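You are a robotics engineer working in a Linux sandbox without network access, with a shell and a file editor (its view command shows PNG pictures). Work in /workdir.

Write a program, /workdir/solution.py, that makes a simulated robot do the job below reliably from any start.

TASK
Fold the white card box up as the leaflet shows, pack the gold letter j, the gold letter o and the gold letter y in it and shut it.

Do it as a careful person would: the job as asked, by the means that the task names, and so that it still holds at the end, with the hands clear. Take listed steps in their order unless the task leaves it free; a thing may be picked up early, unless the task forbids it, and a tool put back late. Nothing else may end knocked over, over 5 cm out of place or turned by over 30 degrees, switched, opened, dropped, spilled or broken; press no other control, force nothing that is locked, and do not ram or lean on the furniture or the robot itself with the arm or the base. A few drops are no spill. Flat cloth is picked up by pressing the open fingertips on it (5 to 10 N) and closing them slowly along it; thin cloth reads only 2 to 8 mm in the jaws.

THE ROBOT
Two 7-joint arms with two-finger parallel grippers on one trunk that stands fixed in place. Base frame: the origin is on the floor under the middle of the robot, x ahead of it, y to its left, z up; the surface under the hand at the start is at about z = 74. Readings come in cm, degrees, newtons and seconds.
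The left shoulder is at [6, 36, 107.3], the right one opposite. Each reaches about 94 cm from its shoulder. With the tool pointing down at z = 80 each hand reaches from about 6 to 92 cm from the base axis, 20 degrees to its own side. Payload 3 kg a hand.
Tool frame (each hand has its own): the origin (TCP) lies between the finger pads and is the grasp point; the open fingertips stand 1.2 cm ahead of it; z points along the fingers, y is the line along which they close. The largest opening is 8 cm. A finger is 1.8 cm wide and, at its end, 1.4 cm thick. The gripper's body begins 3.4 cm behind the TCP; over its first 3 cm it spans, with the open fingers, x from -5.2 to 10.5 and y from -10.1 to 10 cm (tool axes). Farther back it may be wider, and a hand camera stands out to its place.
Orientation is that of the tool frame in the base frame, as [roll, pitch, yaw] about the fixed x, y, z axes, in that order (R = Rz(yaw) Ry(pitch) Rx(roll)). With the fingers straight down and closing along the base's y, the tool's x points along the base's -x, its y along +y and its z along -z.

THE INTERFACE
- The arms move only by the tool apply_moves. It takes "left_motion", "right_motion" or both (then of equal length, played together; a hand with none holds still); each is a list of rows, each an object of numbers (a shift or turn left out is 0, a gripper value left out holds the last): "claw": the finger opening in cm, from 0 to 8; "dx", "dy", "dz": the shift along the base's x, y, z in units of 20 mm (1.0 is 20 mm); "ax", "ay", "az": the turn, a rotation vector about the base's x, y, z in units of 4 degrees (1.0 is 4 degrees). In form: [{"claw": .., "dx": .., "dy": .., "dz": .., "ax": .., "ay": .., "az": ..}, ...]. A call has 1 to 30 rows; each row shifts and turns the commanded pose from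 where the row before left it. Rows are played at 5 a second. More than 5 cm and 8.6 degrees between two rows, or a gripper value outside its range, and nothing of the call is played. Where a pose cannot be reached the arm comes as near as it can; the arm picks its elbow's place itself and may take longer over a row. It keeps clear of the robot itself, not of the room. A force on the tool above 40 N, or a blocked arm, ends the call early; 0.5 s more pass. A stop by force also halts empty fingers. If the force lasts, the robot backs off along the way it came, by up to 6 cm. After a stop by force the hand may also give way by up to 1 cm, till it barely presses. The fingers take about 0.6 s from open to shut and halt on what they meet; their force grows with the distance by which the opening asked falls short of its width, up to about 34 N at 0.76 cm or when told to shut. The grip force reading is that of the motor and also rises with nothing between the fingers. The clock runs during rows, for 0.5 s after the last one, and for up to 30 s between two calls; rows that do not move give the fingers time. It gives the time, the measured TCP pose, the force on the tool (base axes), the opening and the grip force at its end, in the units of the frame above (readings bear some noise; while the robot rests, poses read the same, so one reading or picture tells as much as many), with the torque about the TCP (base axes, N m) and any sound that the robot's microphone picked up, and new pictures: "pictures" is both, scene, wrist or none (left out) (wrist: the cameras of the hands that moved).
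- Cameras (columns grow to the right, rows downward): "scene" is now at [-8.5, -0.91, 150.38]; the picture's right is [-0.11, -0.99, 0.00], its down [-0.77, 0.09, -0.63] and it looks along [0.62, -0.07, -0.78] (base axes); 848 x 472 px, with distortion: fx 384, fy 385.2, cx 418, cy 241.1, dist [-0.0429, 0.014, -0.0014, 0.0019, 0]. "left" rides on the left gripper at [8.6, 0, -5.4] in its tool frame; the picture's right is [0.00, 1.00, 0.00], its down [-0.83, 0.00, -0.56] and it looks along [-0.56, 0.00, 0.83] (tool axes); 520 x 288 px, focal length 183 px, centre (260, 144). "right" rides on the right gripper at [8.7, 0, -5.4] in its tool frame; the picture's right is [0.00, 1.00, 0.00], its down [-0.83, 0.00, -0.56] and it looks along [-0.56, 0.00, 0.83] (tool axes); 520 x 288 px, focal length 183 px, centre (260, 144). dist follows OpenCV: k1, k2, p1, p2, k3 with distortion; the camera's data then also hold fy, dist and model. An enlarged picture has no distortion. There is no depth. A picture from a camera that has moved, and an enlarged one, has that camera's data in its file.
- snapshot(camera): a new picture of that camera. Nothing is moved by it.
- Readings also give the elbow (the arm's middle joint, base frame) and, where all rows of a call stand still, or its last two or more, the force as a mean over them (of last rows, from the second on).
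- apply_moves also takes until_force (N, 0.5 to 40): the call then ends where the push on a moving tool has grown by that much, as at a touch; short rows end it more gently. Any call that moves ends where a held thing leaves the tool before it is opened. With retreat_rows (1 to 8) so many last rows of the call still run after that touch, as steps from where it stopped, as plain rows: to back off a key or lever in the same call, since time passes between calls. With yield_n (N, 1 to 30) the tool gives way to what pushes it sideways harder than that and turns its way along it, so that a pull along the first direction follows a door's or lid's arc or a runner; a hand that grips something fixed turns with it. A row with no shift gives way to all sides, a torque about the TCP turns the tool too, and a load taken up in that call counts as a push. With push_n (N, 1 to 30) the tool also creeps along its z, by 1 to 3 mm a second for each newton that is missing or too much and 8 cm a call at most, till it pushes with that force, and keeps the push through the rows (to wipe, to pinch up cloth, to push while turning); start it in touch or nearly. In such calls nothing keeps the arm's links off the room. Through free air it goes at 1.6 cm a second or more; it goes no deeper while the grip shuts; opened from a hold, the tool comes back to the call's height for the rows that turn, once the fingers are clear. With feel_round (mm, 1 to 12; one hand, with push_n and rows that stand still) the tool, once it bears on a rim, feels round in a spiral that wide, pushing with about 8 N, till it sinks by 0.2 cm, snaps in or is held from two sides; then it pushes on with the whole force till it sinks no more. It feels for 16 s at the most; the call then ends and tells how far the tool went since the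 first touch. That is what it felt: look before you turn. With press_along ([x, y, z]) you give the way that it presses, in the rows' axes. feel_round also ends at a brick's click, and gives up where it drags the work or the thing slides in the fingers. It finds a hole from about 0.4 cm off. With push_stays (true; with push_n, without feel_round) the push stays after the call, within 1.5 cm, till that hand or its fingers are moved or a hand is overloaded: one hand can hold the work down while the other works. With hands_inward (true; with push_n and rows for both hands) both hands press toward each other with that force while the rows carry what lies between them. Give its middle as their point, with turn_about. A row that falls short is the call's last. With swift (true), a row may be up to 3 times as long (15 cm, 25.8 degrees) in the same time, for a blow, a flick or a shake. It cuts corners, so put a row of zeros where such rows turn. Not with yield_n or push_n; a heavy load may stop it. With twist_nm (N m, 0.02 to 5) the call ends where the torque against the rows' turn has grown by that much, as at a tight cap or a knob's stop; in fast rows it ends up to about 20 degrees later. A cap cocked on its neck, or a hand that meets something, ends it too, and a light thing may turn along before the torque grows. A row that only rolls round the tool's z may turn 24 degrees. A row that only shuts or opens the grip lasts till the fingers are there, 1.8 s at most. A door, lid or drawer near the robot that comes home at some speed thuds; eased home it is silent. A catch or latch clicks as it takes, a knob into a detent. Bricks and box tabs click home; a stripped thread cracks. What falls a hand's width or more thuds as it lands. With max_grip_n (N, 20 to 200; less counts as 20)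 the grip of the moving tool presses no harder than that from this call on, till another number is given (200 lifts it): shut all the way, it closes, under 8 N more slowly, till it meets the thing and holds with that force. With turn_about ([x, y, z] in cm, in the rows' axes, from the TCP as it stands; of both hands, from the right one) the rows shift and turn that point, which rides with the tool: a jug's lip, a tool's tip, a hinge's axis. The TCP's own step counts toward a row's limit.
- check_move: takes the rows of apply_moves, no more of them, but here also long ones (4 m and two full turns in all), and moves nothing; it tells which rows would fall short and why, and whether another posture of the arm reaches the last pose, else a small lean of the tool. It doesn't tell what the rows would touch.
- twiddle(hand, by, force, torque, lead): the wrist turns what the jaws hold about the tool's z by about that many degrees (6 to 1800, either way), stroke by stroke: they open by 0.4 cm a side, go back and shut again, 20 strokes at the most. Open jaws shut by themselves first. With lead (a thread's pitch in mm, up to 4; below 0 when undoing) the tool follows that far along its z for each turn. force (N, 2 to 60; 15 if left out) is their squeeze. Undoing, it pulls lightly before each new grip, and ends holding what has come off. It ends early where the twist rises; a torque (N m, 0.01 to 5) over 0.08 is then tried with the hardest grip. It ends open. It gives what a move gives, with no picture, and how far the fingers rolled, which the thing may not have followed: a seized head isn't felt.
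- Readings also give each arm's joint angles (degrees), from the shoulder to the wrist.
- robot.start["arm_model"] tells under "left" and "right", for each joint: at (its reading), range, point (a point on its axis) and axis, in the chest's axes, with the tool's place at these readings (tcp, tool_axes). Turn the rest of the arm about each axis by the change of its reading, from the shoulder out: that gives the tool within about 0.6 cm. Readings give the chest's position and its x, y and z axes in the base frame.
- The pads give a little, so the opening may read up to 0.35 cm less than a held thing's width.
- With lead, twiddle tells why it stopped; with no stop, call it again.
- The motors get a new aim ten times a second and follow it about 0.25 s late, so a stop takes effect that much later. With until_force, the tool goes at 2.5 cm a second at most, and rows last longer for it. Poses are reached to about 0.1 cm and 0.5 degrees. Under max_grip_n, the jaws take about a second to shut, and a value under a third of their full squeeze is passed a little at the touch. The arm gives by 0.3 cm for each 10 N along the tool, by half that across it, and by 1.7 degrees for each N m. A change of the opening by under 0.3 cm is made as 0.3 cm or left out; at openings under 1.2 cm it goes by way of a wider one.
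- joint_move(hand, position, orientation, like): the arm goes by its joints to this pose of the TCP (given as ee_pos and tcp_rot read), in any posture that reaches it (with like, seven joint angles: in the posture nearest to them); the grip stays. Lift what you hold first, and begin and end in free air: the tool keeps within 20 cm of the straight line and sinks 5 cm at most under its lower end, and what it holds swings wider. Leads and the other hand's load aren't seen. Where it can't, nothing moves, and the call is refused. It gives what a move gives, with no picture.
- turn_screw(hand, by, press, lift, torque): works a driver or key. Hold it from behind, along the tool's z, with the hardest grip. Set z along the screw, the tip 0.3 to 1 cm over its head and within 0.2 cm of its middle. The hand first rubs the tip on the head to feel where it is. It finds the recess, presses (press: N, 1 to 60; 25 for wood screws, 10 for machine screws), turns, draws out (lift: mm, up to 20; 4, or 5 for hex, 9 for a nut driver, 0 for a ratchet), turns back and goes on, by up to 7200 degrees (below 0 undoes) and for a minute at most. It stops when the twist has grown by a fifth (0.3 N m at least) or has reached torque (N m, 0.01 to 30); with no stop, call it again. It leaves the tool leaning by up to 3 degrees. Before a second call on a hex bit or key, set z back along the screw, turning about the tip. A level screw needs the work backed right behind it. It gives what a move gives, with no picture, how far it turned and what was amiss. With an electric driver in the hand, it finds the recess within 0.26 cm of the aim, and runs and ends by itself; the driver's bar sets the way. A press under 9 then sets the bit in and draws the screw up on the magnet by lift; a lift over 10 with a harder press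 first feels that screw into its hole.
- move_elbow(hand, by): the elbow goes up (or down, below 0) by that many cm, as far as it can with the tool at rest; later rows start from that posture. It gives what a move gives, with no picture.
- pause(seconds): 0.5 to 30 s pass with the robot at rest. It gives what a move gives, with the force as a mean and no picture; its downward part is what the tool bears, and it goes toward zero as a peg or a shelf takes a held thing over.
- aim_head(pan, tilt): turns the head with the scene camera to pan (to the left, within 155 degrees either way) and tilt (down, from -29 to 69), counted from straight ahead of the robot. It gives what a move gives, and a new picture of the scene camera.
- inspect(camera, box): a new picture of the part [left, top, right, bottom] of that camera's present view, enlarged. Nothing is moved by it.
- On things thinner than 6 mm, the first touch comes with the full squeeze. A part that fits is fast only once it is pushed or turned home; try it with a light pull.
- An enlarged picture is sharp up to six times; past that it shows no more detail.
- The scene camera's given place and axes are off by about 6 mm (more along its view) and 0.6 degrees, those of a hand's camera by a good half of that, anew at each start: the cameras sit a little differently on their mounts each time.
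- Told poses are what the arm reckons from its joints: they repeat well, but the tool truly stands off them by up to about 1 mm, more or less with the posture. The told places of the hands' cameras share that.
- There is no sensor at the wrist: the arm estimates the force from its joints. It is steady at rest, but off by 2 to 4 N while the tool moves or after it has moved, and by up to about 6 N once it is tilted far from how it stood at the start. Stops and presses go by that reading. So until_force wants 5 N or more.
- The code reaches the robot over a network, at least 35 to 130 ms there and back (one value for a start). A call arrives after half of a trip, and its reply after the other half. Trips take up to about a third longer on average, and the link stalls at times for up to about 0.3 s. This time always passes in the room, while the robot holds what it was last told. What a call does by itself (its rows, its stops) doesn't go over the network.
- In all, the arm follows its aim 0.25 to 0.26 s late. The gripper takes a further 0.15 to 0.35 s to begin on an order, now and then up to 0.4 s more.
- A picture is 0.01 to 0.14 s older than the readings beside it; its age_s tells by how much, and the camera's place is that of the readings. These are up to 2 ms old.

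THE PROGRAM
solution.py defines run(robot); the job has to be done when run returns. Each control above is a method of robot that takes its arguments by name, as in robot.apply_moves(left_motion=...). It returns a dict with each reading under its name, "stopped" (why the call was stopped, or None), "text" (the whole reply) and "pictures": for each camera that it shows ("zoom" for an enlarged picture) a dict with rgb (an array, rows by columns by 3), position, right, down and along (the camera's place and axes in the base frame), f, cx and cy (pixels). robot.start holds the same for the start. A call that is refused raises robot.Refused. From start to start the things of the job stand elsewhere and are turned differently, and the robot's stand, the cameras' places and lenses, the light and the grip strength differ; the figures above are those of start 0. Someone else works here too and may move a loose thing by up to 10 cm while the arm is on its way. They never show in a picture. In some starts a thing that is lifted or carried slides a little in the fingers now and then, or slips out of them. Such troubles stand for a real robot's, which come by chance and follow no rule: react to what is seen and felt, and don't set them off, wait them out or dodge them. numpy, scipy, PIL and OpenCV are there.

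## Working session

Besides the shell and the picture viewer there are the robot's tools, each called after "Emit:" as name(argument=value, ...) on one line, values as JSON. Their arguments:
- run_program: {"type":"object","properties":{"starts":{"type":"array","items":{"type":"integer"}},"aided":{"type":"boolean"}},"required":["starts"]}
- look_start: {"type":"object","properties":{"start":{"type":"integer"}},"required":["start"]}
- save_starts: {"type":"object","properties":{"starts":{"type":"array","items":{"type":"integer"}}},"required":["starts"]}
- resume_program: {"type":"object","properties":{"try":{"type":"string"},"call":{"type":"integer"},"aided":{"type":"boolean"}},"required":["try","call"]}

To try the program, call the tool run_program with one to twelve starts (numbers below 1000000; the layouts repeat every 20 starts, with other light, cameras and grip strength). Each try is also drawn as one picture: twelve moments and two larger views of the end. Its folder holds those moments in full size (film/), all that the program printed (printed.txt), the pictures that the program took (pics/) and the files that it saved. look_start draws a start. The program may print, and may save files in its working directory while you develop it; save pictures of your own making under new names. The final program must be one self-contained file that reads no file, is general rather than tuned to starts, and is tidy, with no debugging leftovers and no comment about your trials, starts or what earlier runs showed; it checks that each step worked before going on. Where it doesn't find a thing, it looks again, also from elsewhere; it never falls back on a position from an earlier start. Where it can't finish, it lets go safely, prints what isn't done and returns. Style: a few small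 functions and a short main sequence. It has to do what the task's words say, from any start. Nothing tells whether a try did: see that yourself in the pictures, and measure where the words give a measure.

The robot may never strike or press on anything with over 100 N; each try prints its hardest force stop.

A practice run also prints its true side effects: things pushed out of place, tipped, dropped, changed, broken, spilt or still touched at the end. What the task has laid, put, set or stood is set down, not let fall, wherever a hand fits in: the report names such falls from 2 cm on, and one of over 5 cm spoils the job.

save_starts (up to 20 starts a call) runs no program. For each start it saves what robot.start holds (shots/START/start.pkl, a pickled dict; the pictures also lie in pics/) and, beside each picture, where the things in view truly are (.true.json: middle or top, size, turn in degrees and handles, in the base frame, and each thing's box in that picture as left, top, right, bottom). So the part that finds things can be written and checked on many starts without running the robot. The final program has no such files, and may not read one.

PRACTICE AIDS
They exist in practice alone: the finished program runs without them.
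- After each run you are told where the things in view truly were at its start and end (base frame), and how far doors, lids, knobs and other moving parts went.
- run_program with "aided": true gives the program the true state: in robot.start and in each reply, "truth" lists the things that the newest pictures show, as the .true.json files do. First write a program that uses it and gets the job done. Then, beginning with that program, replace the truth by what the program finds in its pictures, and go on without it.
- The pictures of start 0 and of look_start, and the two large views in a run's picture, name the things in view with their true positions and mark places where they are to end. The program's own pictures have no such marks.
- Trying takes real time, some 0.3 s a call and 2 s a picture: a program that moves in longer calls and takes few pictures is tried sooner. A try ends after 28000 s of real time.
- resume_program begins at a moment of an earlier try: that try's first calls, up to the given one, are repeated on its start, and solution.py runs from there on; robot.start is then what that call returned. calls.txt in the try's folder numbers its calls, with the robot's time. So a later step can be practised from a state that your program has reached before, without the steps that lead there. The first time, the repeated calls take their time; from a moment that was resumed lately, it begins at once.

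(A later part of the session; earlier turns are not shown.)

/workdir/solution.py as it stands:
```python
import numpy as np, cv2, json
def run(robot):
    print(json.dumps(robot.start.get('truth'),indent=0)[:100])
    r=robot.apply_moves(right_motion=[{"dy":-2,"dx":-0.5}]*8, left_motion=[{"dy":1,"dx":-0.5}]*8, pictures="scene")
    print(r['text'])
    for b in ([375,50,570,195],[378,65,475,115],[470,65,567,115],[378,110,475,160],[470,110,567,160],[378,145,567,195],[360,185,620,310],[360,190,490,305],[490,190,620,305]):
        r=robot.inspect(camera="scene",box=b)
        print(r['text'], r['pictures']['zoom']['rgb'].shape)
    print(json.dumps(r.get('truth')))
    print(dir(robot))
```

```bash
cd /workdir; ls -R runs/002_start6; cat runs/002_start6/calls.txt; head -c 2500 runs/002_start6/printed.txt
```

```text
runs/002_start6:
calls.txt
film
film.png
pics
printed.txt
solution.py

runs/002_start6/film:
00_0s.png
01_0s.png
02_0s.png
03_2s.png
04_2s.png
05_2s.png
06_2s.png
07_2s.png
08_2s.png
09_3s.png
10_3s.png
11_3s.png

runs/002_start6/pics:
000_left.json
000_left.png
000_right.json
000_right.png
000_scene.json
000_scene.png
001_scene.json
001_scene.png
002_zoom.json
002_zoom.png
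003_zoom.json
003_zoom.png
004_zoom.json
004_zoom.png
005_zoom.json
005_zoom.png
006_zoom.json
006_zoom.png
007_zoom.json
007_zoom.png
008_zoom.json
008_zoom.png
009_zoom.json
009_zoom.png
010_zoom.json
010_zoom.png
1 2.2 s apply_moves
2 2.3 s inspect
3 2.4 s inspect
4 2.6 s inspect
5 2.7 s inspect
6 2.8 s inspect
7 2.9 s inspect
8 3.1 s inspect
9 3.2 s inspect
10 3.3 s inspect
[
{
"name": "white card box",
"centre": [
44.9,
-10.7,
75.3
],
"size": [
17.3,
16.3,
0.3
],
"yaw": 1
clock: 2.2
left_ee_pos: [42.98, 45.52, 106.59]
left_tcp_rot: [-179.9, 0.1, 180.0]
left_contact_force: [0.4, 0.7, 0.5]
left_moment: [0.02, -0.17, -0.06]
left_finger_gap: 8.0
left_grasp_force: 0.0
left_joint angles: [-5.9, -29.4, -8.0, 148.4, -4.3, 60.7, -10.8]
left_elbow: [-2.5, 36.31, 138.81]
right_ee_pos: [54.01, -58.7, 103.93]
right_tcp_rot: [179.8, 0.0, -179.9]
right_contact_force: [-1.3, -1.6, 0.1]
right_moment: [0.18, -0.16, -0.1]
right_finger_gap: 8.0
right_grasp_force: 0.1
right_joint angles: [-12.7, -0.9, -12.7, 124.5, 0.0, 56.4, -25.4]
right_elbow: [13.01, -39.4, 138.99]
left joints allow a turn about the tool's z of: [250.0, -180.0]
right joints allow a turn about the tool's z of: [140.0, -180.0]
chest position: [0.0, 0.02, 107.27]
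chest axes: [[1.0, 0.0, -0.0001], [0.0, 1.0, -0.0001], [0.0001, 0.0001, 1.0]]
head pan, tilt: [-1.3, 53.7]
3.24 times; it has an f, cx and cy of its own (475, 848, 3)
8.68 times; it has an f, cx and cy of its own (475, 848, 3)
8.64 times; it has an f, cx and cy of its own (475, 848, 3)
8.71 times; it has an f, cx and cy of its own (475, 848, 3)
8.66 times; it has an f, cx and cy of its own (475, 848, 3)
4.47 times; it has an f, cx and cy of its own (475, 848, 3)
3.24 times; it has an f, cx and cy of its own (475, 848, 3)
4.14 times; it has an f, cx and cy of its own (475, 848, 3)
4.11 times; it has an f, cx and cy of its own (475, 848, 3)
[{"name": "white card box", "centre": [44.9, -10.7, 75.3], "size": [17.3, 16.3, 0.3], "yaw": 176.0, "tilt": 0, "foot_top_z": [75.2, 75.5]}, {"name": "gold letter j", "centre": [61.5, 16.8, 76.0], "size": [4.5, 6.6, 1.6], "yaw": -103.0, "tilt": 0, "foot_top_z": [75.2, 76.8]}, {"name": "white card box inside", "top": [44.9, -10.9, 75.5], "size": [14.6, 12.6], "yaw": 176.0}, {"name": "gold letter o", "centre": [46.4, 19.4, 76.0], "size": [4.8, 6.5, 1.6], "yaw": 61.0, "tilt": 0, "foot_top_z": [75.2, 76.8]}, {"name": "gold letter y", "centre": [36.9, 17.2, 76.0], "size": [4.8, 6.6, 1.6], "yaw": -87.0, "tilt": 0, "foot_top_z": [75.2, 76.8]}, {"name": "white card box lid flap", "centre": [43.0, -41.6, 75.3], "handles": [[42.9, -43.1, 75.3]], "moves": "turns", "axis": [-1.0, 0.06, 0.0], "pivot": [43.1, -39.4, 75.3], "now": 0.0, "shut_open": [90.0, 0.0]}, {"name": "red t-shirt", "centre": [66.0, 42.5, 77.6], "corners": [[54.3, 37.7, 75.2], [62.5, 32.5, 74.6], [76.0, 49.6, 74.8], [71.1, 52.6, 74
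```

View /workdir/runs/002_start6/pics/002_zoom.png

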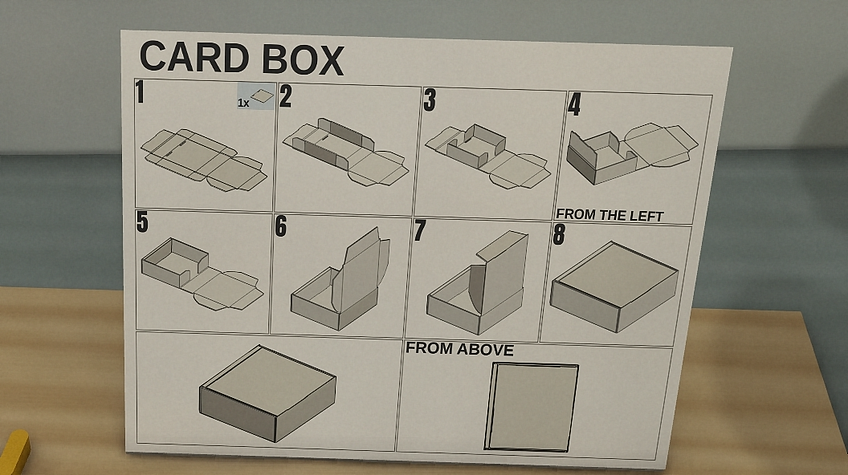

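View /workdir/runs/002_start6/pics/003_zoom.png

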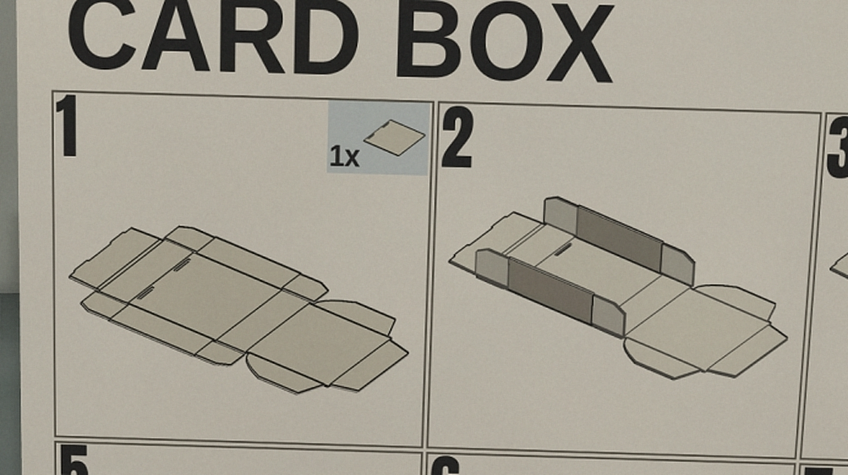

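View /workdir/runs/002_start6/pics/004_zoom.png

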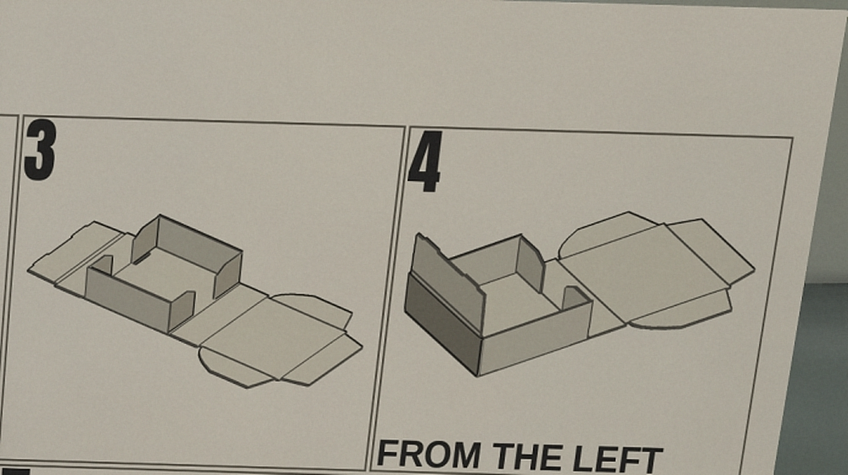

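View /workdir/runs/002_start6/pics/005_zoom.png

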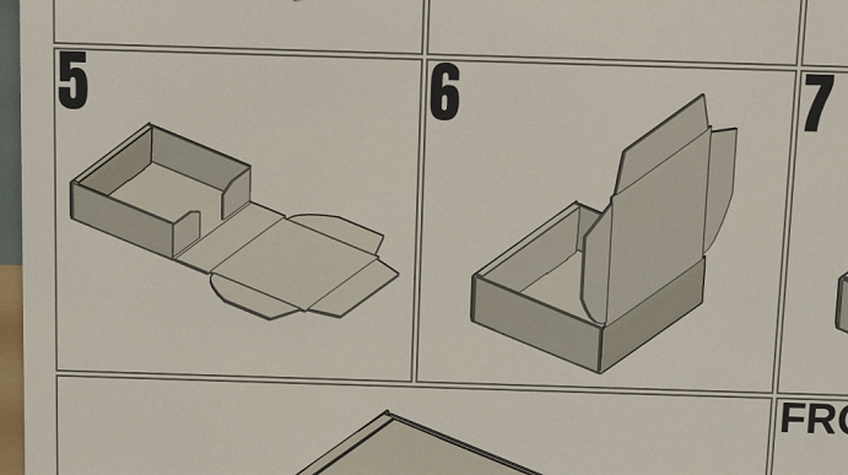

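View /workdir/runs/002_start6/pics/006_zoom.png

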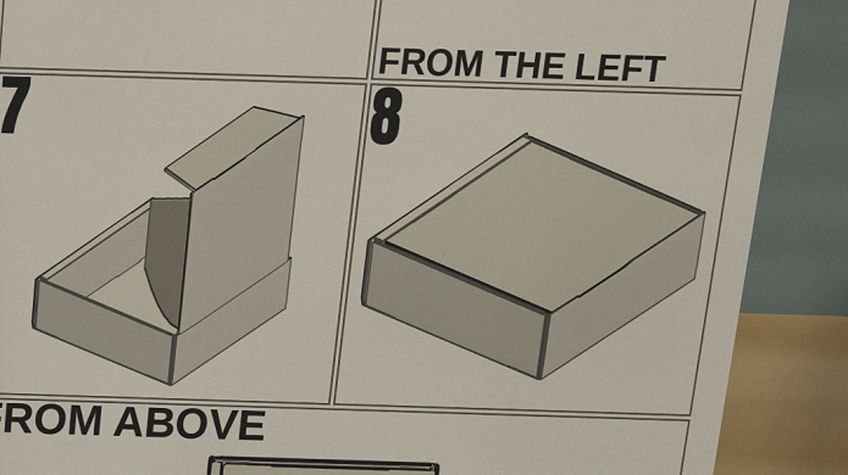

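View /workdir/runs/002_start6/pics/008_zoom.png

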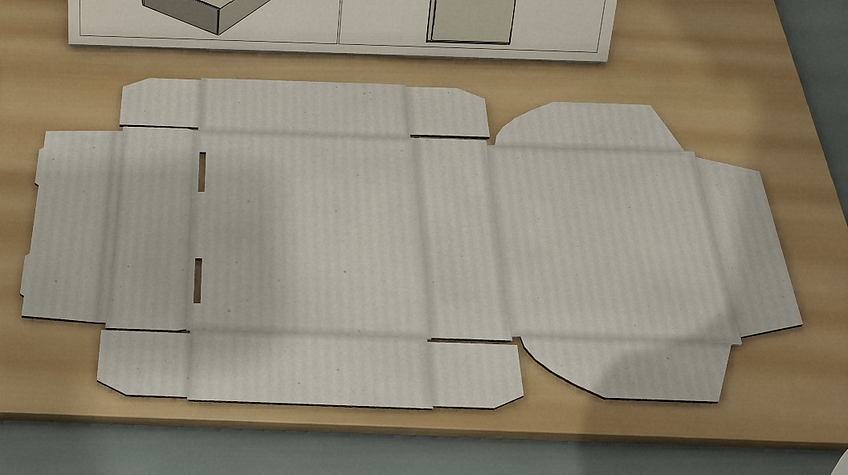

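```bash
cd /workdir; cat > /tmp/a.py <<'E'
import json,numpy as np,collections
A=collections.defaultdict(list)
for s in range(20):
    T={}
    for c in ['scene','left','right']:
        for t in json.load(open(f'shots/{s}/pics/000_{c}.true.json'))['things']: T[t['name']]=t
    b=T['white card box']; c=np.array(b['centre']); 
    yaw=np.radians(b['yaw']-180)
    if 'white card box lid' in T and 'white card box front wall' in T:
        d=np.array(T['white card box front wall']['centre'])-T['white card box lid']['centre']; yaw=np.arctan2(-d[0],d[1])
    R=np.array([[np.cos(yaw),-np.sin(yaw),0],[np.sin(yaw),np.cos(yaw),0],[0,0,1]])
    for n,t in T.items():
        if 'moves' in t:
            A[n].append(np.r_[(np.array(t['centre'])-c)@R,(np.array(t['pivot'])-c)@R,(np.array(t.get('handles',[t['centre']])[0])-c)@R,np.array(t['axis'])@R,t['shut_open']])
    o=[]
    for n in ['packing board','box leaflet','gold letter j','gold letter o','gold letter y','shirt basket']:
        if n in T: o.append(f"{n[-5:]} {np.round(((np.array(T[n]['centre'])-c)@R)[:2],1)}")
    print(s,c[:2],round(np.degrees(yaw),1),*o)
np.set_printoptions(suppress=True,linewidth=200,precision=2)
for n,v in sorted(A.items()): print(n[15:].ljust(18),len(v),np.mean(v,0))
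E
python3 /tmp/a.py
cat > /tmp/o.py <<'E'
import cv2,json,numpy as np
d='runs/002_start6/pics/'
out=None
for n in ['008']:
    im=cv2.imread(d+n+'_zoom.png');c=json.load(open(d+n+'_zoom.json'))
    yaw=np.radians(-3.6);S=28
    v,u=np.meshgrid(22-np.arange(60*S)/S,16-np.arange(32*S)/S)
    P=np.stack([44.9+u*np.cos(yaw)-v*np.sin(yaw),-10.7+u*np.sin(yaw)+v*np.cos(yaw),0*u+75.5],-1)-c['position']
    z=P@c['along'];x=P@c['right']/z*c['f']+c['cx'];y=P@c['down']/z*c['f']+c['cy']
    o=cv2.remap(im,x.astype('f4'),y.astype('f4'),cv2.INTER_CUBIC)
    for k in range(-35,25,5): cv2.putText(o,str(k),(int((22-k)*S),14),0,.5,(0,0,255));cv2.line(o,(int((22-k)*S),0),(int((22-k)*S),25),(0,0,255))
    for k in range(-15,16,5): cv2.putText(o,str(k),(0,int((16-k)*S)),0,.5,(0,0,255));cv2.line(o,(0,int((16-k)*S)),(25,int((16-k)*S)),(0,0,255))
    cv2.imwrite('/tmp/ortho.png',o)
E
python3 /tmp/o.py
```

```text
0 [ 56.5 -11.9] -2.7 board [10.8 -2.7] ter j [15. 25.] ter o [ 0.4 26.5] ter y [-8.6 26.6] asket [16.2 50.5]
1 [ 53.7 -10.5] 4.0 board [14.1 -0.7] aflet [29.6 -2. ] ter j [17.5 30.9] ter o [ 5.8 29.2] ter y [-3.1 31.8]
2 [ 56.1 -15.8] 5.0 board [10.7 -2.6] aflet [26.5 -2.6] ter j [13.4 26. ] ter o [-0.8 28.1] ter y [-13.8  28.6]
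3 [ 62.8 -24.3] 4.1 ter j [13.7 26.7] ter o [21.7 32. ] ter y [-8.  33.1]
4 [57.3 -2. ] -1.0 board [10.7 -2.5] aflet [26.4 -2.4] ter j [10.9 30.6] ter o [-1.5 28.6] ter y [ 7.8 22.6]
5 [ 53.5 -14.7] -0.4 board [10.7 -2.7] aflet [26.4 -2.7] ter j [18.  28.6] ter o [ 0.2 26.5] ter y [-9.9 25.4]
6 [ 44.9 -10.7] -4.0 board [10.8 -2.7] aflet [26.5 -2.5] ter j [14.6 28.6] ter o [-0.6 30.1] ter y [-9.9 27.3] asket [16.4 54.8]
7 [53.1 -7.3] -0.0 board [10.8 -2.7] ter j [18.  30.3] ter o [ 7.5 23.8] ter y [-13.6  25. ]
8 [60.2 -9.3] 1.8 board [10.7 -2.6] aflet [26.4 -2.6] ter j [18.8 29. ] ter o [ 0.2 26.5] ter y [11.  25.5]
9 [ 51.1 -10.6] -5.0 board [9.8 7.4] aflet [25.3  9.7] ter j [ 7.3 35.7] ter o [-4.8 34.8] ter y [-17.2  31.6]
10 [ 68.  -19.8] 6.1 board [10.8 -2.7] ter j [18.2 30.5] ter o [ 2.4 24. ] ter y [-13.9  21.5]
11 [54.5 -9.1] -356.0 ter j [12.7 29.6] ter o [-0.6 28. ] ter y [-13.1  26.3] asket [19.2 50.7]
12 [ 43.1 -17.3] -360.0 board [10.8 -2.7] aflet [26.5 -2.7] ter j [18.9 26.9] ter o [ 9.7 26.2] ter y [-10.8  29.7] asket [22.  50.1]
13 [ 61.3 -21.1] -3.0 ter j [15.  24.6] ter o [-0.5 23.3] ter y [-12.6  22.6] asket [16.2 49.8]
14 [52.7 -5. ] 0.0 board [10.8 -2.8] aflet [26.5 -2.8] ter j [10.9 24.4] ter o [-4.4 27.3] ter y [18.6 29.2] asket [22.4 52.8]
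15 [47.  -5.7] -5.6 board [10.8 -2.7] aflet [26.5 -2.6] ter j [11.4 25.7] ter o [ 0.4 23.5] ter y [-11.6  27.2] asket [13.3 50. ]
16 [ 67.6 -10. ] -0.4 board [10.8 -2.6] ter j [12.  26.4] ter o [ 2.9 23.9] ter y [-13.   21.3]
17 [ 58.6 -14.7] 1.4 board [10.7 -2.8] ter j [18.6 24.1] ter o [ 6.4 24.8] ter y [-3.8 24.3]
18 [ 48.3 -16.4] -357.0 board [12.1  1.7] aflet [27.7  1.6] ter j [20.7 30.9] ter o [12.4 24.3] ter y [-11.   20.8]
19 [ 56.1 -10. ] -357.0 board [10.9 -2.6] aflet [26.5 -2.4] ter j [13.5 28.4] ter o [ 2.2 28.7] ter y [-6.2 28.1]
back wall          20 [ -0.01 -10.82   0.     0.    -8.16   0.    -0.01 -10.82   0.    -1.     0.     0.    90.     0.  ]
front wall         12 [-0.02 10.82  0.   -0.01  8.15  0.   -0.02 10.82  0.    1.   -0.    0.   90.    0.  ]
inner wall         6 [-0.04 16.76  0.   -0.03 14.16  0.   -0.03 18.57  0.    1.   -0.    0.   90.    0.  ]
left back ear      19 [ 11.31 -10.73   0.    11.38  -7.8    0.    10.25 -13.     0.    -1.    -0.     0.    90.     0.  ]
left front ear     6 [11.29 10.78  0.   11.34  7.84  0.   10.18 13.05  0.    1.    0.    0.   90.    0.  ]
left lid wing      14 [ 10.26 -21.45   0.     8.22 -21.12   0.    11.92 -22.7    0.     0.    -1.     0.    90.     0.  ]
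left side          15 [11.31  0.01  0.    8.65  0.03  0.   11.31  0.01  0.    0.   -1.    0.   90.    0.  ]
lid                20 [  0.   -21.12   0.     0.   -13.47   0.     0.   -21.12   0.    -1.     0.     0.    90.     0.  ]
lid flap           4 [  0.15 -30.94   0.     0.15 -28.74   0.     0.16 -32.44   0.    -1.    -0.01   0.    90.     0.  ]
right back ear     16 [-11.31 -10.75   0.   -11.38  -7.82   0.   -10.87 -13.02   0.    -1.     0.     0.    90.     0.  ]
right front ear    6 [-11.32  10.76   0.   -11.39   7.82   0.   -10.9   13.02   0.     1.    -0.     0.    90.     0.  ]
right lid wing     13 [-10.23 -21.47   0.    -8.2  -21.13   0.   -11.9  -22.71   0.    -0.     1.     0.    90.     0.  ]
right side         14 [-11.33  -0.     0.    -8.65   0.01   0.   -11.33  -0.     0.     0.     1.     0.    90.     0.  ]
wall top           10 [-0.01 13.83  0.   -0.01 13.46  0.   -0.01 13.83  0.    1.   -0.    0.   90.    0.  ]
```

View /tmp/ortho.png

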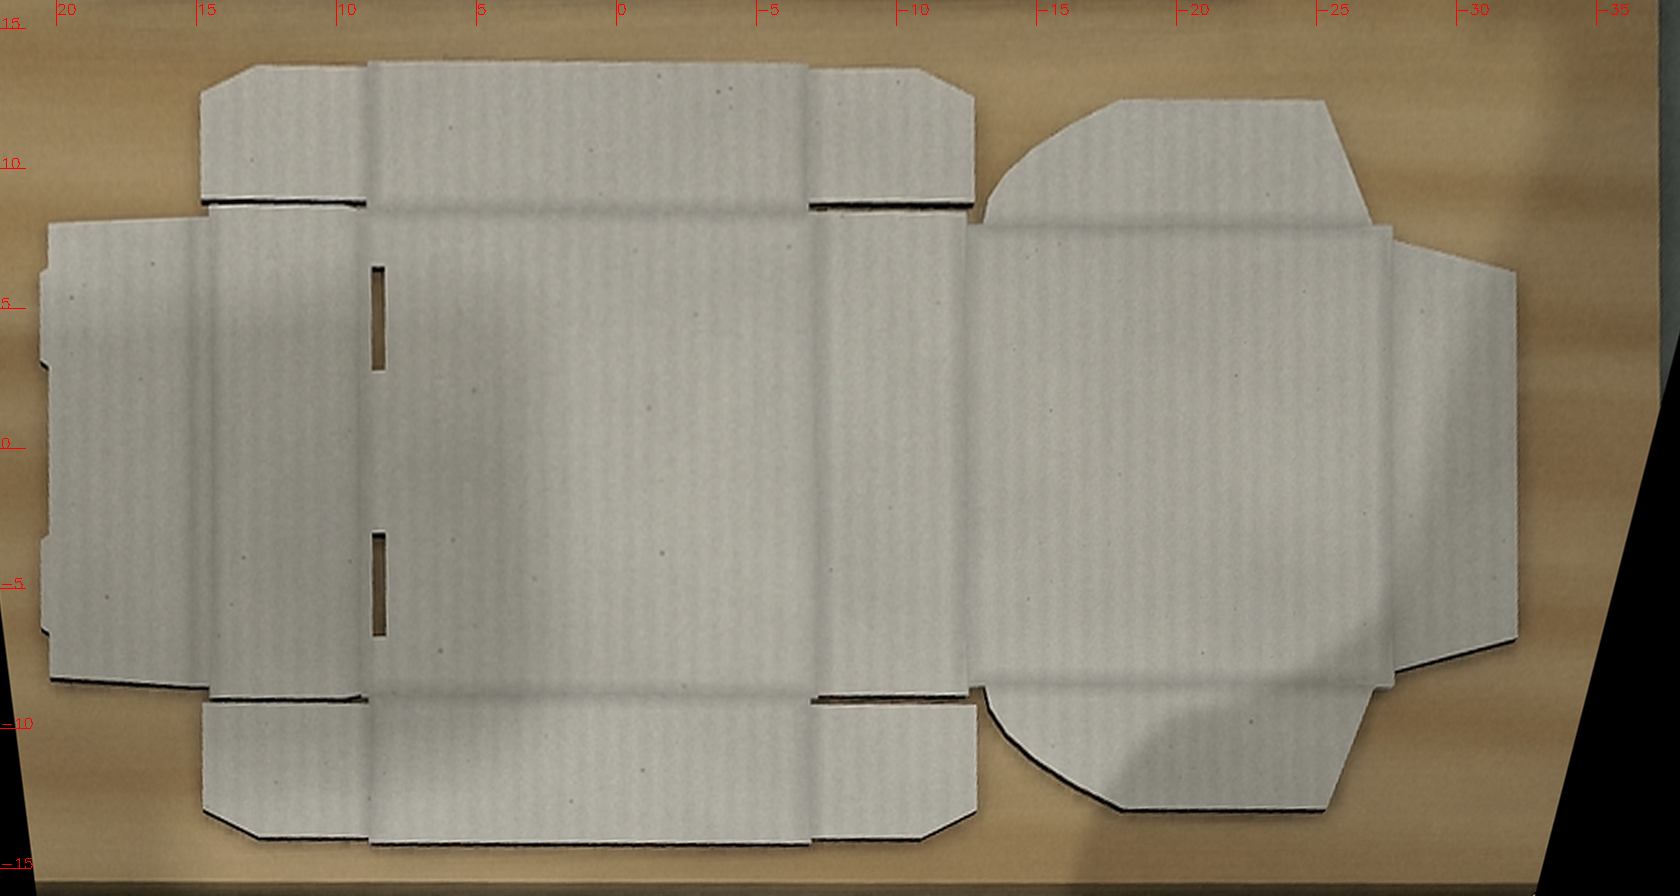

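```bash
mkdir -p /workdir/dev; cd /workdir
cat > dev/lib.py <<'E'
import numpy as np, cv2, json
from scipy.spatial.transform import Rotation as Rot, Slerp
np.set_printoptions(suppress=True, precision=2, linewidth=200)
def rv(axis, deg):
    a=np.asarray(axis,float); return Rot.from_rotvec(a/np.linalg.norm(a)*np.radians(deg))
DOWN=Rot.from_euler('xyz',[180,0,180],degrees=True)
class Bot:
    def __init__(s,robot):
        s.robot=robot; s.r=robot.start; s.T={}; s.note(s.r)
        s.cmd={h:s.meas(h) for h in('left','right')}
        s.O=np.zeros(3); s.F=Rot.identity(); s.n=0
    def note(s,r):
        if 'left_ee_pos' in r: s.r=r
        for t in r.get('truth') or []: s.T[t['name'].replace('white card box ','')]=t
        return r
    def meas(s,h): return np.array(s.r[h+'_ee_pos']),Rot.from_euler('xyz',s.r[h+'_tcp_rot'],degrees=True)
    def frame(s):
        b=s.T['white card box']; s.O=np.array([*b['centre'][:2],75.2]); s.F=rv([0,0,1],b['yaw']-180)
    def W(s,p,R): return s.O+s.F.apply(p), s.F*R
    def B(s,h):
        p,R=s.meas(h); return s.F.inv().apply(p-s.O), s.F.inv()*R
    def force(s,h): return s.F.inv().apply(s.r[h+'_contact_force'])
    def rows(s,h,way,step,n=None):
        p0,R0=s.cmd[h]; segs=[]
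        for w in way:
            p,R=s.W(w[0],w[1]); d=p-p0; a=(R*R0.inv()).as_rotvec(degrees=True)
            segs.append((d,a,w[2] if len(w)>2 else None,max(1,int(np.ceil(max(np.linalg.norm(d)/step,np.linalg.norm(a)/8.4))))));p0,R0=p,R
        return segs
    def move(s,left=None,right=None,step=3.,hold=0,quiet=False,**kw):
        ways={h:(w if isinstance(w,list) else [w]) for h,w in(('left',left),('right',right)) if w is not None}
        segs={h:s.rows(h,w,step) for h,w in ways.items()}
        m=max(len(v) for v in segs.values()); rows={h:[] for h in ways}
        for i in range(m):
            n=max(v[i][3] for v in segs.values() if i<len(v))
            for h,v in segs.items():
                if i>=len(v): rows[h]+=[{'dx':0.}]*n; continue
                d,a,c,_=v[i]; row=dict(zip(('dx','dy','dz','ax','ay','az'),map(float,[*(d/n/2),*(a/n/4)])))
                if c is not None: row['claw']=float(c)
                rows[h]+=[row]*n
        for h in rows: rows[h]+=[{'dx':0.}]*hold
        N=len(next(iter(rows.values())))
        for i in range(0,N,30):
            k=dict(kw)
            if i+30<N: k.pop('pictures',None)
            r=s.note(s.robot.apply_moves(**{h+'_motion':v[i:i+30] for h,v in rows.items()},**k))
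            if r['stopped']: break
        for h,w in ways.items():
            s.cmd[h]=s.meas(h) if (r['stopped'] or 'push_n' in kw) else s.W(*w[-1][:2])
            if not quiet:
                p,R=s.B(h); e=np.degrees((R*w[-1][1].inv()).magnitude())
                print(f"[{r['clock']:.0f}] {h} at {p} err {p-np.array(w[-1][0])} {e:.1f}deg F {s.force(h)} gap {r[h+'_finger_gap']}")
        extra=[l for l in r['text'].split('\n') if not l.startswith(('left','right','clock','chest','head'))]
        if r['stopped'] or extra: print('   STOP',r['stopped'],extra)
        return r
    def zoom(s,p,half=20,cam='scene'):
        c=s.cam if cam=='scene' else s.note(s.robot.snapshot(camera=cam))['pictures'][cam]
        d=s.O+s.F.apply(p)-c['position']; z=d@c['along']; x=d@c['right']/z*c['f']+c['cx']; y=d@c['down']/z*c['f']+c['cy']; w=half/z*c['f']
        H,Wd=c['rgb'].shape[:2]
        return s.note(s.robot.inspect(camera=cam,box=[int(max(0,x-w)),int(max(0,y-w*.56)),int(min(Wd,x+w)),int(min(H,y+w*.56))]))['pictures']['zoom']
    @property
    def cam(s):
        if not hasattr(s,'_cam'):
            s._cam=(s.robot.start.get('pictures') or {}).get('scene') or s.note(s.robot.snapshot(camera='scene'))['pictures']['scene']
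        return s._cam
    def angles(s,r=None):
        L=(r or {}).get('truth') or list(s.T.values())
        print('   ',{t['name'][15:]:t['now'] for t in L if 'now' in t},[(t['centre'],t['yaw'],t['tilt']) for t in L if t['name']=='white card box'])
E
cat > dev/mk.sh <<'E'
#!/bin/bash
cat /workdir/dev/lib.py - > /workdir/solution.py
E
chmod +x dev/mk.sh
dev/mk.sh <<'E'
def run(robot):
    b=Bot(robot)
    c=b.cam; al=np.array(c['along']); ri=np.array(c['right']); dn=np.array(c['down'])
    P=np.array(c['position'])+al*62
    print(P)
    def R(x,y): return Rot.from_matrix(np.array([x,y,np.cross(x,y)]).T)
    b.move(left=([45,45,106],DOWN))
    P=np.array([45,0,100.])
    for Rr,g in ((rv([0,1,0],-35)*DOWN,8),(rv([0,1,0],-35)*DOWN,0),(rv([0,1,0],-35)*rv([0,0,1],90)*DOWN,0)):
        b.move(right=(P,Rr,g),hold=4)
        b.zoom(P+Rr.apply([0,0,-8]),26); b.zoom(P+Rr.apply([0,0,-2]),11)
    print(b.r['text'])
E
```

```text
(no output)
```

Emit:
run_program(starts=[0], aided=true)

```text
start 0: the program ran to its end; ended at 11 s after 10 calls; force stops 0; side effects: none; picture: runs/003_start0/film.png
truly, at the start (base frame, cm): white card box middle [56.5, -11.9, 75.3], turned 177.0 degrees; gold letter j middle [72.7, 12.4, 76.0], turned -86.0 degrees; white card box inside top [56.5, -12.1, 75.5], turned 177.0 degrees; gold letter o middle [58.1, 14.6, 76.0], turned -97.0 degrees; gold letter y middle [49.2, 15.1, 76.0], turned -148.0 degrees; white card box right side middle [45.2, -11.4, 75.3], turned to -0.0 degrees (shut 90.0, open 0.0); white card box right back ear middle [44.7, -22.1, 75.3], turned to 0.0 degrees (shut 90.0, open 0.0); white card box back wall middle [56.0, -22.7, 75.3], turned to -0.0 degrees (shut 90.0, open 0.0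); red t-shirt middle [76.0, 37.5, 77.6], its own corners (two of the hem, then the upper outer ends) [[75.6, 45.4, 74.5], [76.4, 38.2, 74.5], [66.2, 32.6, 74.5], [83.7, 43.0, 74.5]], the middle of its top edge [73.7, 29.1, 74.9], 20% lying open; shirt basket middle [75.1, 37.8, 78.0], turned -180.0 degrees; white card box right front ear middle [45.7, -0.6, 75.3], turned to -0.0 degrees (shut 90.0, open 0.0); white card box right lid wing middle [45.3, -32.9, 75.3], turned to 0.0 degrees (shut 90.0, open 0.0); white card box front wall middle [57.0, -1.1, 75.3], turned to -0.0 degrees (shut 90.0, open 0.0); white card box lid middle [55.5, -33.0, 75.3], turned to 0.0 degrees (shut 90.0, open 0.0); white card box left side middle [67.8, -12.5, 75.3], turned to -0.0 degrees (shut 90.0, open 0.0); packing board middle [67.2, -15.1, 74.6], turned -93.0 degrees
truly, at the end (base frame, cm): white card box middle [56.5, -11.9, 75.3], turned 177.0 degrees; gold letter j middle [72.7, 12.4, 76.0], turned -86.0 degrees; white card box inside top [56.5, -12.1, 75.5], turned 177.0 degrees; gold letter o middle [58.1, 14.6, 76.0], turned -97.0 degrees; gold letter y middle [49.2, 15.1, 76.0], turned -148.0 degrees; white card box right front ear middle [45.7, -0.6, 75.3], turned to -0.0 degrees (shut 90.0, open 0.0); white card box right side middle [45.2, -11.4, 75.3], turned to -0.0 degrees (shut 90.0, open 0.0); white card box front wall middle [57.0, -1.1, 75.3], turned to -0.0 degrees (shut 90.0, open 0.0); white card box wall top middle [57.2, 1.9, 75.3], turned to -0.0 degrees (shut 90.0, open 0.0); white card box inner wall middle [57.3, 4.8, 75.3], turned to -0.0 degrees (shut 90.0, open 0.0); white card box right back ear middle [44.7, -22.1, 75.3], turned to 0.0 degrees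 (shut 90.0, open 0.0); white card box left front ear middle [68.3, -1.7, 75.3], turned to -0.0 degrees (shut 90.0, open 0.0); white card box back wall middle [56.0, -22.7, 75.3], turned to -0.0 degrees (shut 90.0, open 0.0); white card box left side middle [67.8, -12.5, 75.3], turned to -0.0 degrees (shut 90.0, open 0.0); packing board middle [67.2, -15.1, 74.6], turned -93.0 degrees; white card box left back ear middle [67.3, -23.2, 75.3], turned to 0.0 degrees (shut 90.0, open 0.0)
truly, parts that move: white card box right side turns from 90 (shut) to 0 (open) degrees: -0 at the start, -0 to -0 on the way, -0 at the end; white card box right back ear turns from 90 (shut) to 0 (open) degrees: 0 at the start, 0 to 0 on the way, 0 at the end; white card box back wall turns from 90 (shut) to 0 (open) degrees: -0 at the start, -0 to -0 on the way, -0 at the end; white card box right front ear turns from 90 (shut) to 0 (open) degrees: -0 at the start, -0 to -0 on the way, -0 at the end; white card box right lid wing turns from 90 (shut) to 0 (open) degrees: 0 at the start, 0 to 0 on the way, 0 at the end; white card box front wall turns from 90 (shut) to 0 (open) degrees: -0 at the start, -0 to -0 on the way, -0 at the end; white card box lid turns from 90 (shut) to 0 (open) degrees: 0 at the start, 0 to 0 on the way, 0 at the end; white card box left side turns from 90 (shut) to 0 (open) degrees: -0 at the start, -0 to -0 on the way, -0 at the end
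[ 30.06  -5.32 102.03]
[2] left at [ 44.97  44.89 106.05] err [-0.03 -0.11  0.05] 0.1deg F [-1.  -0.5 -1. ] gap 8.0
[5] right at [44.99  0.02 99.99] err [-0.01  0.02 -0.01] 0.2deg F [-0.5  1.   0.8] gap 8.0
[7] right at [44.99  0.01 99.99] err [-0.01  0.01 -0.01] 0.2deg F [-0.5  1.1  0.8] gap 0.0
[11] right at [44.98  0.04 99.94] err [-0.02  0.04 -0.06] 0.2deg F [-2.2  0.7  0.8] gap 0.0
clock: 11.1
left_ee_pos: [45.01, 44.93, 106.03]
left_tcp_rot: [180.0, 0.0, 180.0]
left_contact_force: [-1.8, 0.6, 0.0]
left_mean force: [-1.73, 0.54, -0.01]
left_moment: [0.05, -0.31, 0.17]
left_finger_gap: 8.0
left_grasp_force: 0.0
left_joint angles: [-4.6, -25.3, -7.9, 146.0, -3.9, 59.1, -9.7]
left_elbow: [-0.2, 36.59, 139.38]
right_ee_pos: [44.98, 0.04, 99.94]
right_tcp_rot: [-145.2, -0.1, -90.1]
right_contact_force: [-2.2, 0.7, 0.8]
right_mean force: [-2.01, 0.75, 0.58]
right_moment: [-0.06, -0.09, -0.16]
right_finger_gap: 0.0
right_grasp_force: 26.7
right_joint angles: [13.7, -4.2, 31.0, 140.5, -53.4, 27.5, 0.2]
right_elbow: [9.6, -30.81, 139.31]
right joints allow a turn about the tool's z of: [120.0, -210.0]
chest position: [-0.01, 0.01, 107.32]
chest axes: [[1.0, 0.0, 0.0], [0.0, 1.0, 0.0], [0.0, 0.0, 1.0]]
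head pan, tilt: [-6.6, 51.2]
```

```bash
cd /workdir; cat > dev/mont.py <<'E'
import sys,cv2,numpy as np,glob
# mont.py run cols scale [first last | list]
run=sorted(glob.glob(f'/workdir/runs/{sys.argv[1]}*'))[0]; cols=int(sys.argv[2]); sc=float(sys.argv[3])
fs=[f for f in sorted(glob.glob(run+'/pics/*.png')) if '000_' not in f.split('/')[-1]]
if len(sys.argv)>4:
    sel=sys.argv[4]
    if sel=='film': fs=sorted(glob.glob(run+'/film/*.png'))
    elif sel[0].isalpha(): fs=[f for f in fs if sel in f.split('/')[-1]]
    else:
        ids=[]
        for t in sel.split(','):
            a=t.split('-'); ids+=list(range(int(a[0]),int(a[-1])+1))
        fs=[f for f in fs if int(f.split('/')[-1][:3]) in ids]
W,H=int(848*sc),int(475*sc); ims=[]
for f in fs:
    im=cv2.imread(f); k=min(W/im.shape[1],H/im.shape[0]); im=cv2.resize(im,None,fx=k,fy=k,interpolation=cv2.INTER_AREA)[:H,:W]
    o=np.zeros((H,W,3),'u1'); o[:im.shape[0],:im.shape[1]]=im; cv2.putText(o,f.split('/')[-1][:-4],(3,14),0,.45,(0,255,255),1); ims.append(o)
ims+=[np.zeros((H,W,3),'u1')]*(-len(ims)%cols)
cv2.imwrite('/tmp/m.png',np.vstack([np.hstack(ims[i:i+cols]) for i in range(0,len(ims),cols)])); print(len(fs))
E
python3 dev/mont.py 003 2 0.9
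```

```text
6
```

View /tmp/m.png

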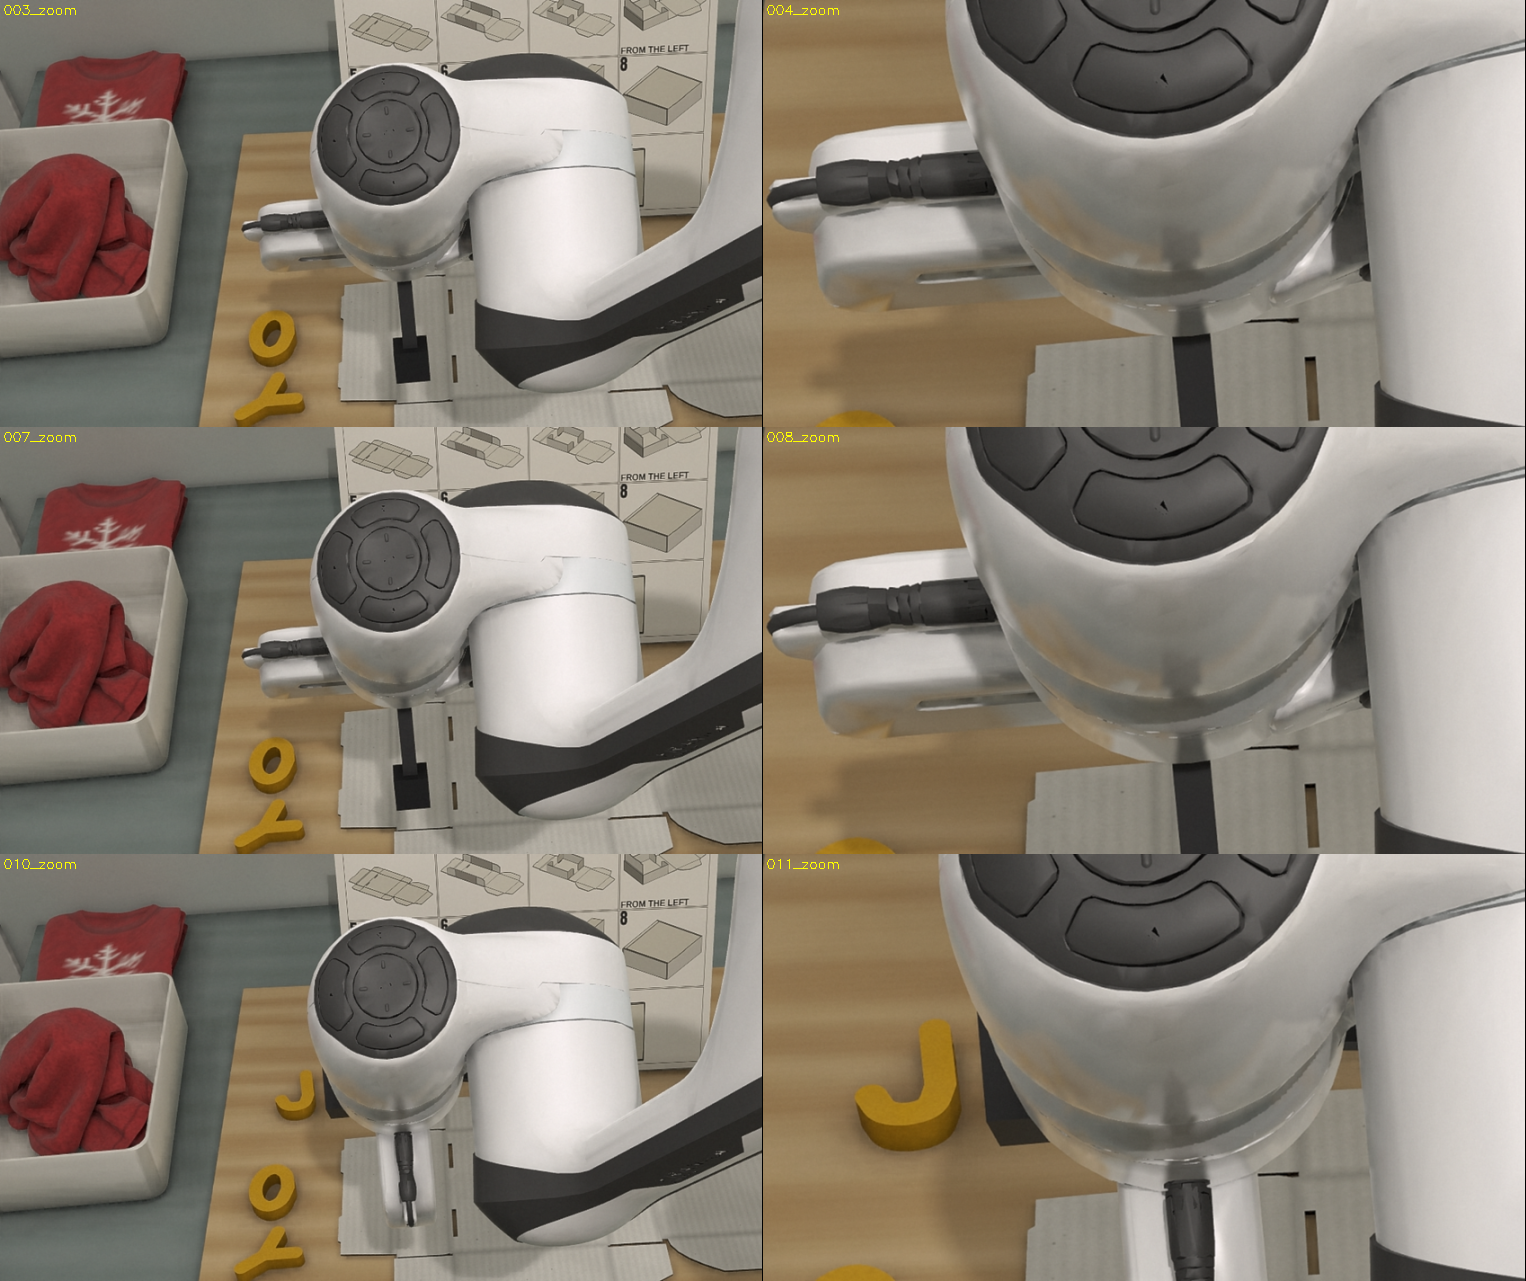

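```bash
cd /workdir; dev/mk.sh <<'E'
def run(robot):
    b=Bot(robot)
    b.move(left=([45,45,106],DOWN))
    P=np.array([38,-5,92.])
    for Rr,g in ((rv([0,1,0],40)*DOWN,8),(rv([0,1,0],40)*DOWN,0),(rv([0,1,0],40)*rv([0,0,1],90)*DOWN,0)):
        b.move(right=(P,Rr,g),hold=4)
        b.zoom(P+Rr.apply([0,0,-8]),26); b.zoom(P+Rr.apply([0,0,-2]),11)
        print(b.meas('right')[0],b.meas('right')[1].as_quat().tolist())
E
```

```text
(no output)
```

Emit:
run_program(starts=[0])

```text
start 0: the program ran to its end; ended at 11 s after 10 calls; force stops 0; side effects: none; picture: runs/004_start0/film.png
truly, at the start (base frame, cm): white card box middle [56.5, -11.9, 75.3], turned 177.0 degrees; gold letter j middle [72.7, 12.4, 76.0], turned -86.0 degrees; white card box inside top [56.5, -12.1, 75.5], turned 177.0 degrees; gold letter o middle [58.1, 14.6, 76.0], turned -97.0 degrees; gold letter y middle [49.2, 15.1, 76.0], turned -148.0 degrees; white card box right side middle [45.2, -11.4, 75.3], turned to -0.0 degrees (shut 90.0, open 0.0); white card box right back ear middle [44.7, -22.1, 75.3], turned to 0.0 degrees (shut 90.0, open 0.0); white card box back wall middle [56.0, -22.7, 75.3], turned to -0.0 degrees (shut 90.0, open 0.0); red t-shirt middle [76.0, 37.5, 77.6], its own corners (two of the hem, then the upper outer ends) [[75.6, 45.4, 74.5], [76.4, 38.2, 74.5], [66.2, 32.6, 74.5], [83.7, 43.0, 74.5]], the middle of its top edge [73.7, 29.1, 74.9], 20% lying open; shirt basket middle [75.1, 37.8, 78.0], turned -180.0 degrees; white card box right front ear middle [45.7, -0.6, 75.3], turned to -0.0 degrees (shut 90.0, open 0.0); white card box right lid wing middle [45.3, -32.9, 75.3], turned to 0.0 degrees (shut 90.0, open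 0.0); white card box front wall middle [57.0, -1.1, 75.3], turned to -0.0 degrees (shut 90.0, open 0.0); white card box lid middle [55.5, -33.0, 75.3], turned to 0.0 degrees (shut 90.0, open 0.0); white card box left side middle [67.8, -12.5, 75.3], turned to -0.0 degrees (shut 90.0, open 0.0); packing board middle [67.2, -15.1, 74.6], turned -93.0 degrees
truly, at the end (base frame, cm): white card box middle [56.5, -11.9, 75.3], turned 177.0 degrees; gold letter j middle [72.7, 12.4, 76.0], turned -86.0 degrees; white card box inside top [56.5, -12.1, 75.5], turned 177.0 degrees; gold letter o middle [58.1, 14.6, 76.0], turned -97.0 degrees; gold letter y middle [49.2, 15.1, 76.0], turned -148.0 degrees; white card box right front ear middle [45.7, -0.6, 75.3], turned to -0.0 degrees (shut 90.0, open 0.0); white card box right side middle [45.2, -11.4, 75.3], turned to -0.0 degrees (shut 90.0, open 0.0); white card box right back ear middle [44.7, -22.1, 75.3], turned to 0.0 degrees (shut 90.0, open 0.0); white card box front wall middle [57.0, -1.1, 75.3], turned to -0.0 degrees (shut 90.0, open 0.0); white card box wall top middle [57.2, 1.9, 75.3], turned to -0.0 degrees (shut 90.0, open 0.0); white card box inner wall middle [57.3, 4.8, 75.3], turned to -0.0 degrees (shut 90.0, open 0.0); white card box back wall middle [56.0, -22.7, 75.3], turned to -0.0 degrees (shut 90.0, open 0.0); white card box right lid wing middle [45.3, -32.9, 75.3], turned to 0.0 degrees (shut 90.0, open 0.0); white card box left front ear middle [68.3, -1.7, 75.3], turned to -0.0 degrees (shut 90.0, open 0.0); white card box left side middle [67.8, -12.5, 75.3], turned to -0.0 degrees (shut 90.0, open 0.0); packing board middle [67.2, -15.1, 74.6], turned -93.0 degrees
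truly, parts that move: white card box right side turns from 90 (shut) to 0 (open) degrees: -0 at the start, -0 to -0 on the way, -0 at the end; white card box right back ear turns from 90 (shut) to 0 (open) degrees: 0 at the start, 0 to 0 on the way, 0 at the end; white card box back wall turns from 90 (shut) to 0 (open) degrees: -0 at the start, -0 to -0 on the way, -0 at the end; white card box right front ear turns from 90 (shut) to 0 (open) degrees: -0 at the start, -0 to -0 on the way, -0 at the end; white card box right lid wing turns from 90 (shut) to 0 (open) degrees: 0 at the start, 0 to 0 on the way, 0 at the end; white card box front wall turns from 90 (shut) to 0 (open) degrees: -0 at the start, -0 to -0 on the way, -0 at the end; white card box lid turns from 90 (shut) to 0 (open) degrees: 0 at the start, 0 to 0 on the way, 0 at the end; white card box left side turns from 90 (shut) to 0 (open) degrees: -0 at the start, -0 to -0 on the way, -0 at the end
[2] left at [ 44.97  44.89 106.05] err [-0.03 -0.11  0.05] 0.1deg F [-1.  -0.5 -1. ] gap 8.0
[5] right at [37.96 -4.99 91.98] err [-0.04  0.01 -0.02] 0.1deg F [-1.   1.5  2.7] gap 8.0
[37.96 -4.99 91.98] [0.0005215673642140412, -0.939692165632404, -0.0005215673642140412, 0.3420205984791731]
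[8] right at [37.97 -4.99 91.98] err [-0.03  0.01 -0.02] 0.1deg F [-0.9  1.5  2.7] gap 0.0
[37.97 -4.99 91.98] [0.0005215673642140412, -0.939692165632404, -0.0005215673642140412, 0.3420205984791731]
[11] right at [37.92 -4.97 92.01] err [-0.08  0.03  0.01] 0.3deg F [-2.4  1.3  1.5] gap 0.0
[37.92 -4.97 92.01] [0.6626672514867424, -0.6654093074646135, -0.24284928780787673, 0.24316001060552087]
```

```bash
cd /workdir; python3 dev/mont.py 004 2 0.9
```

```text
6
```

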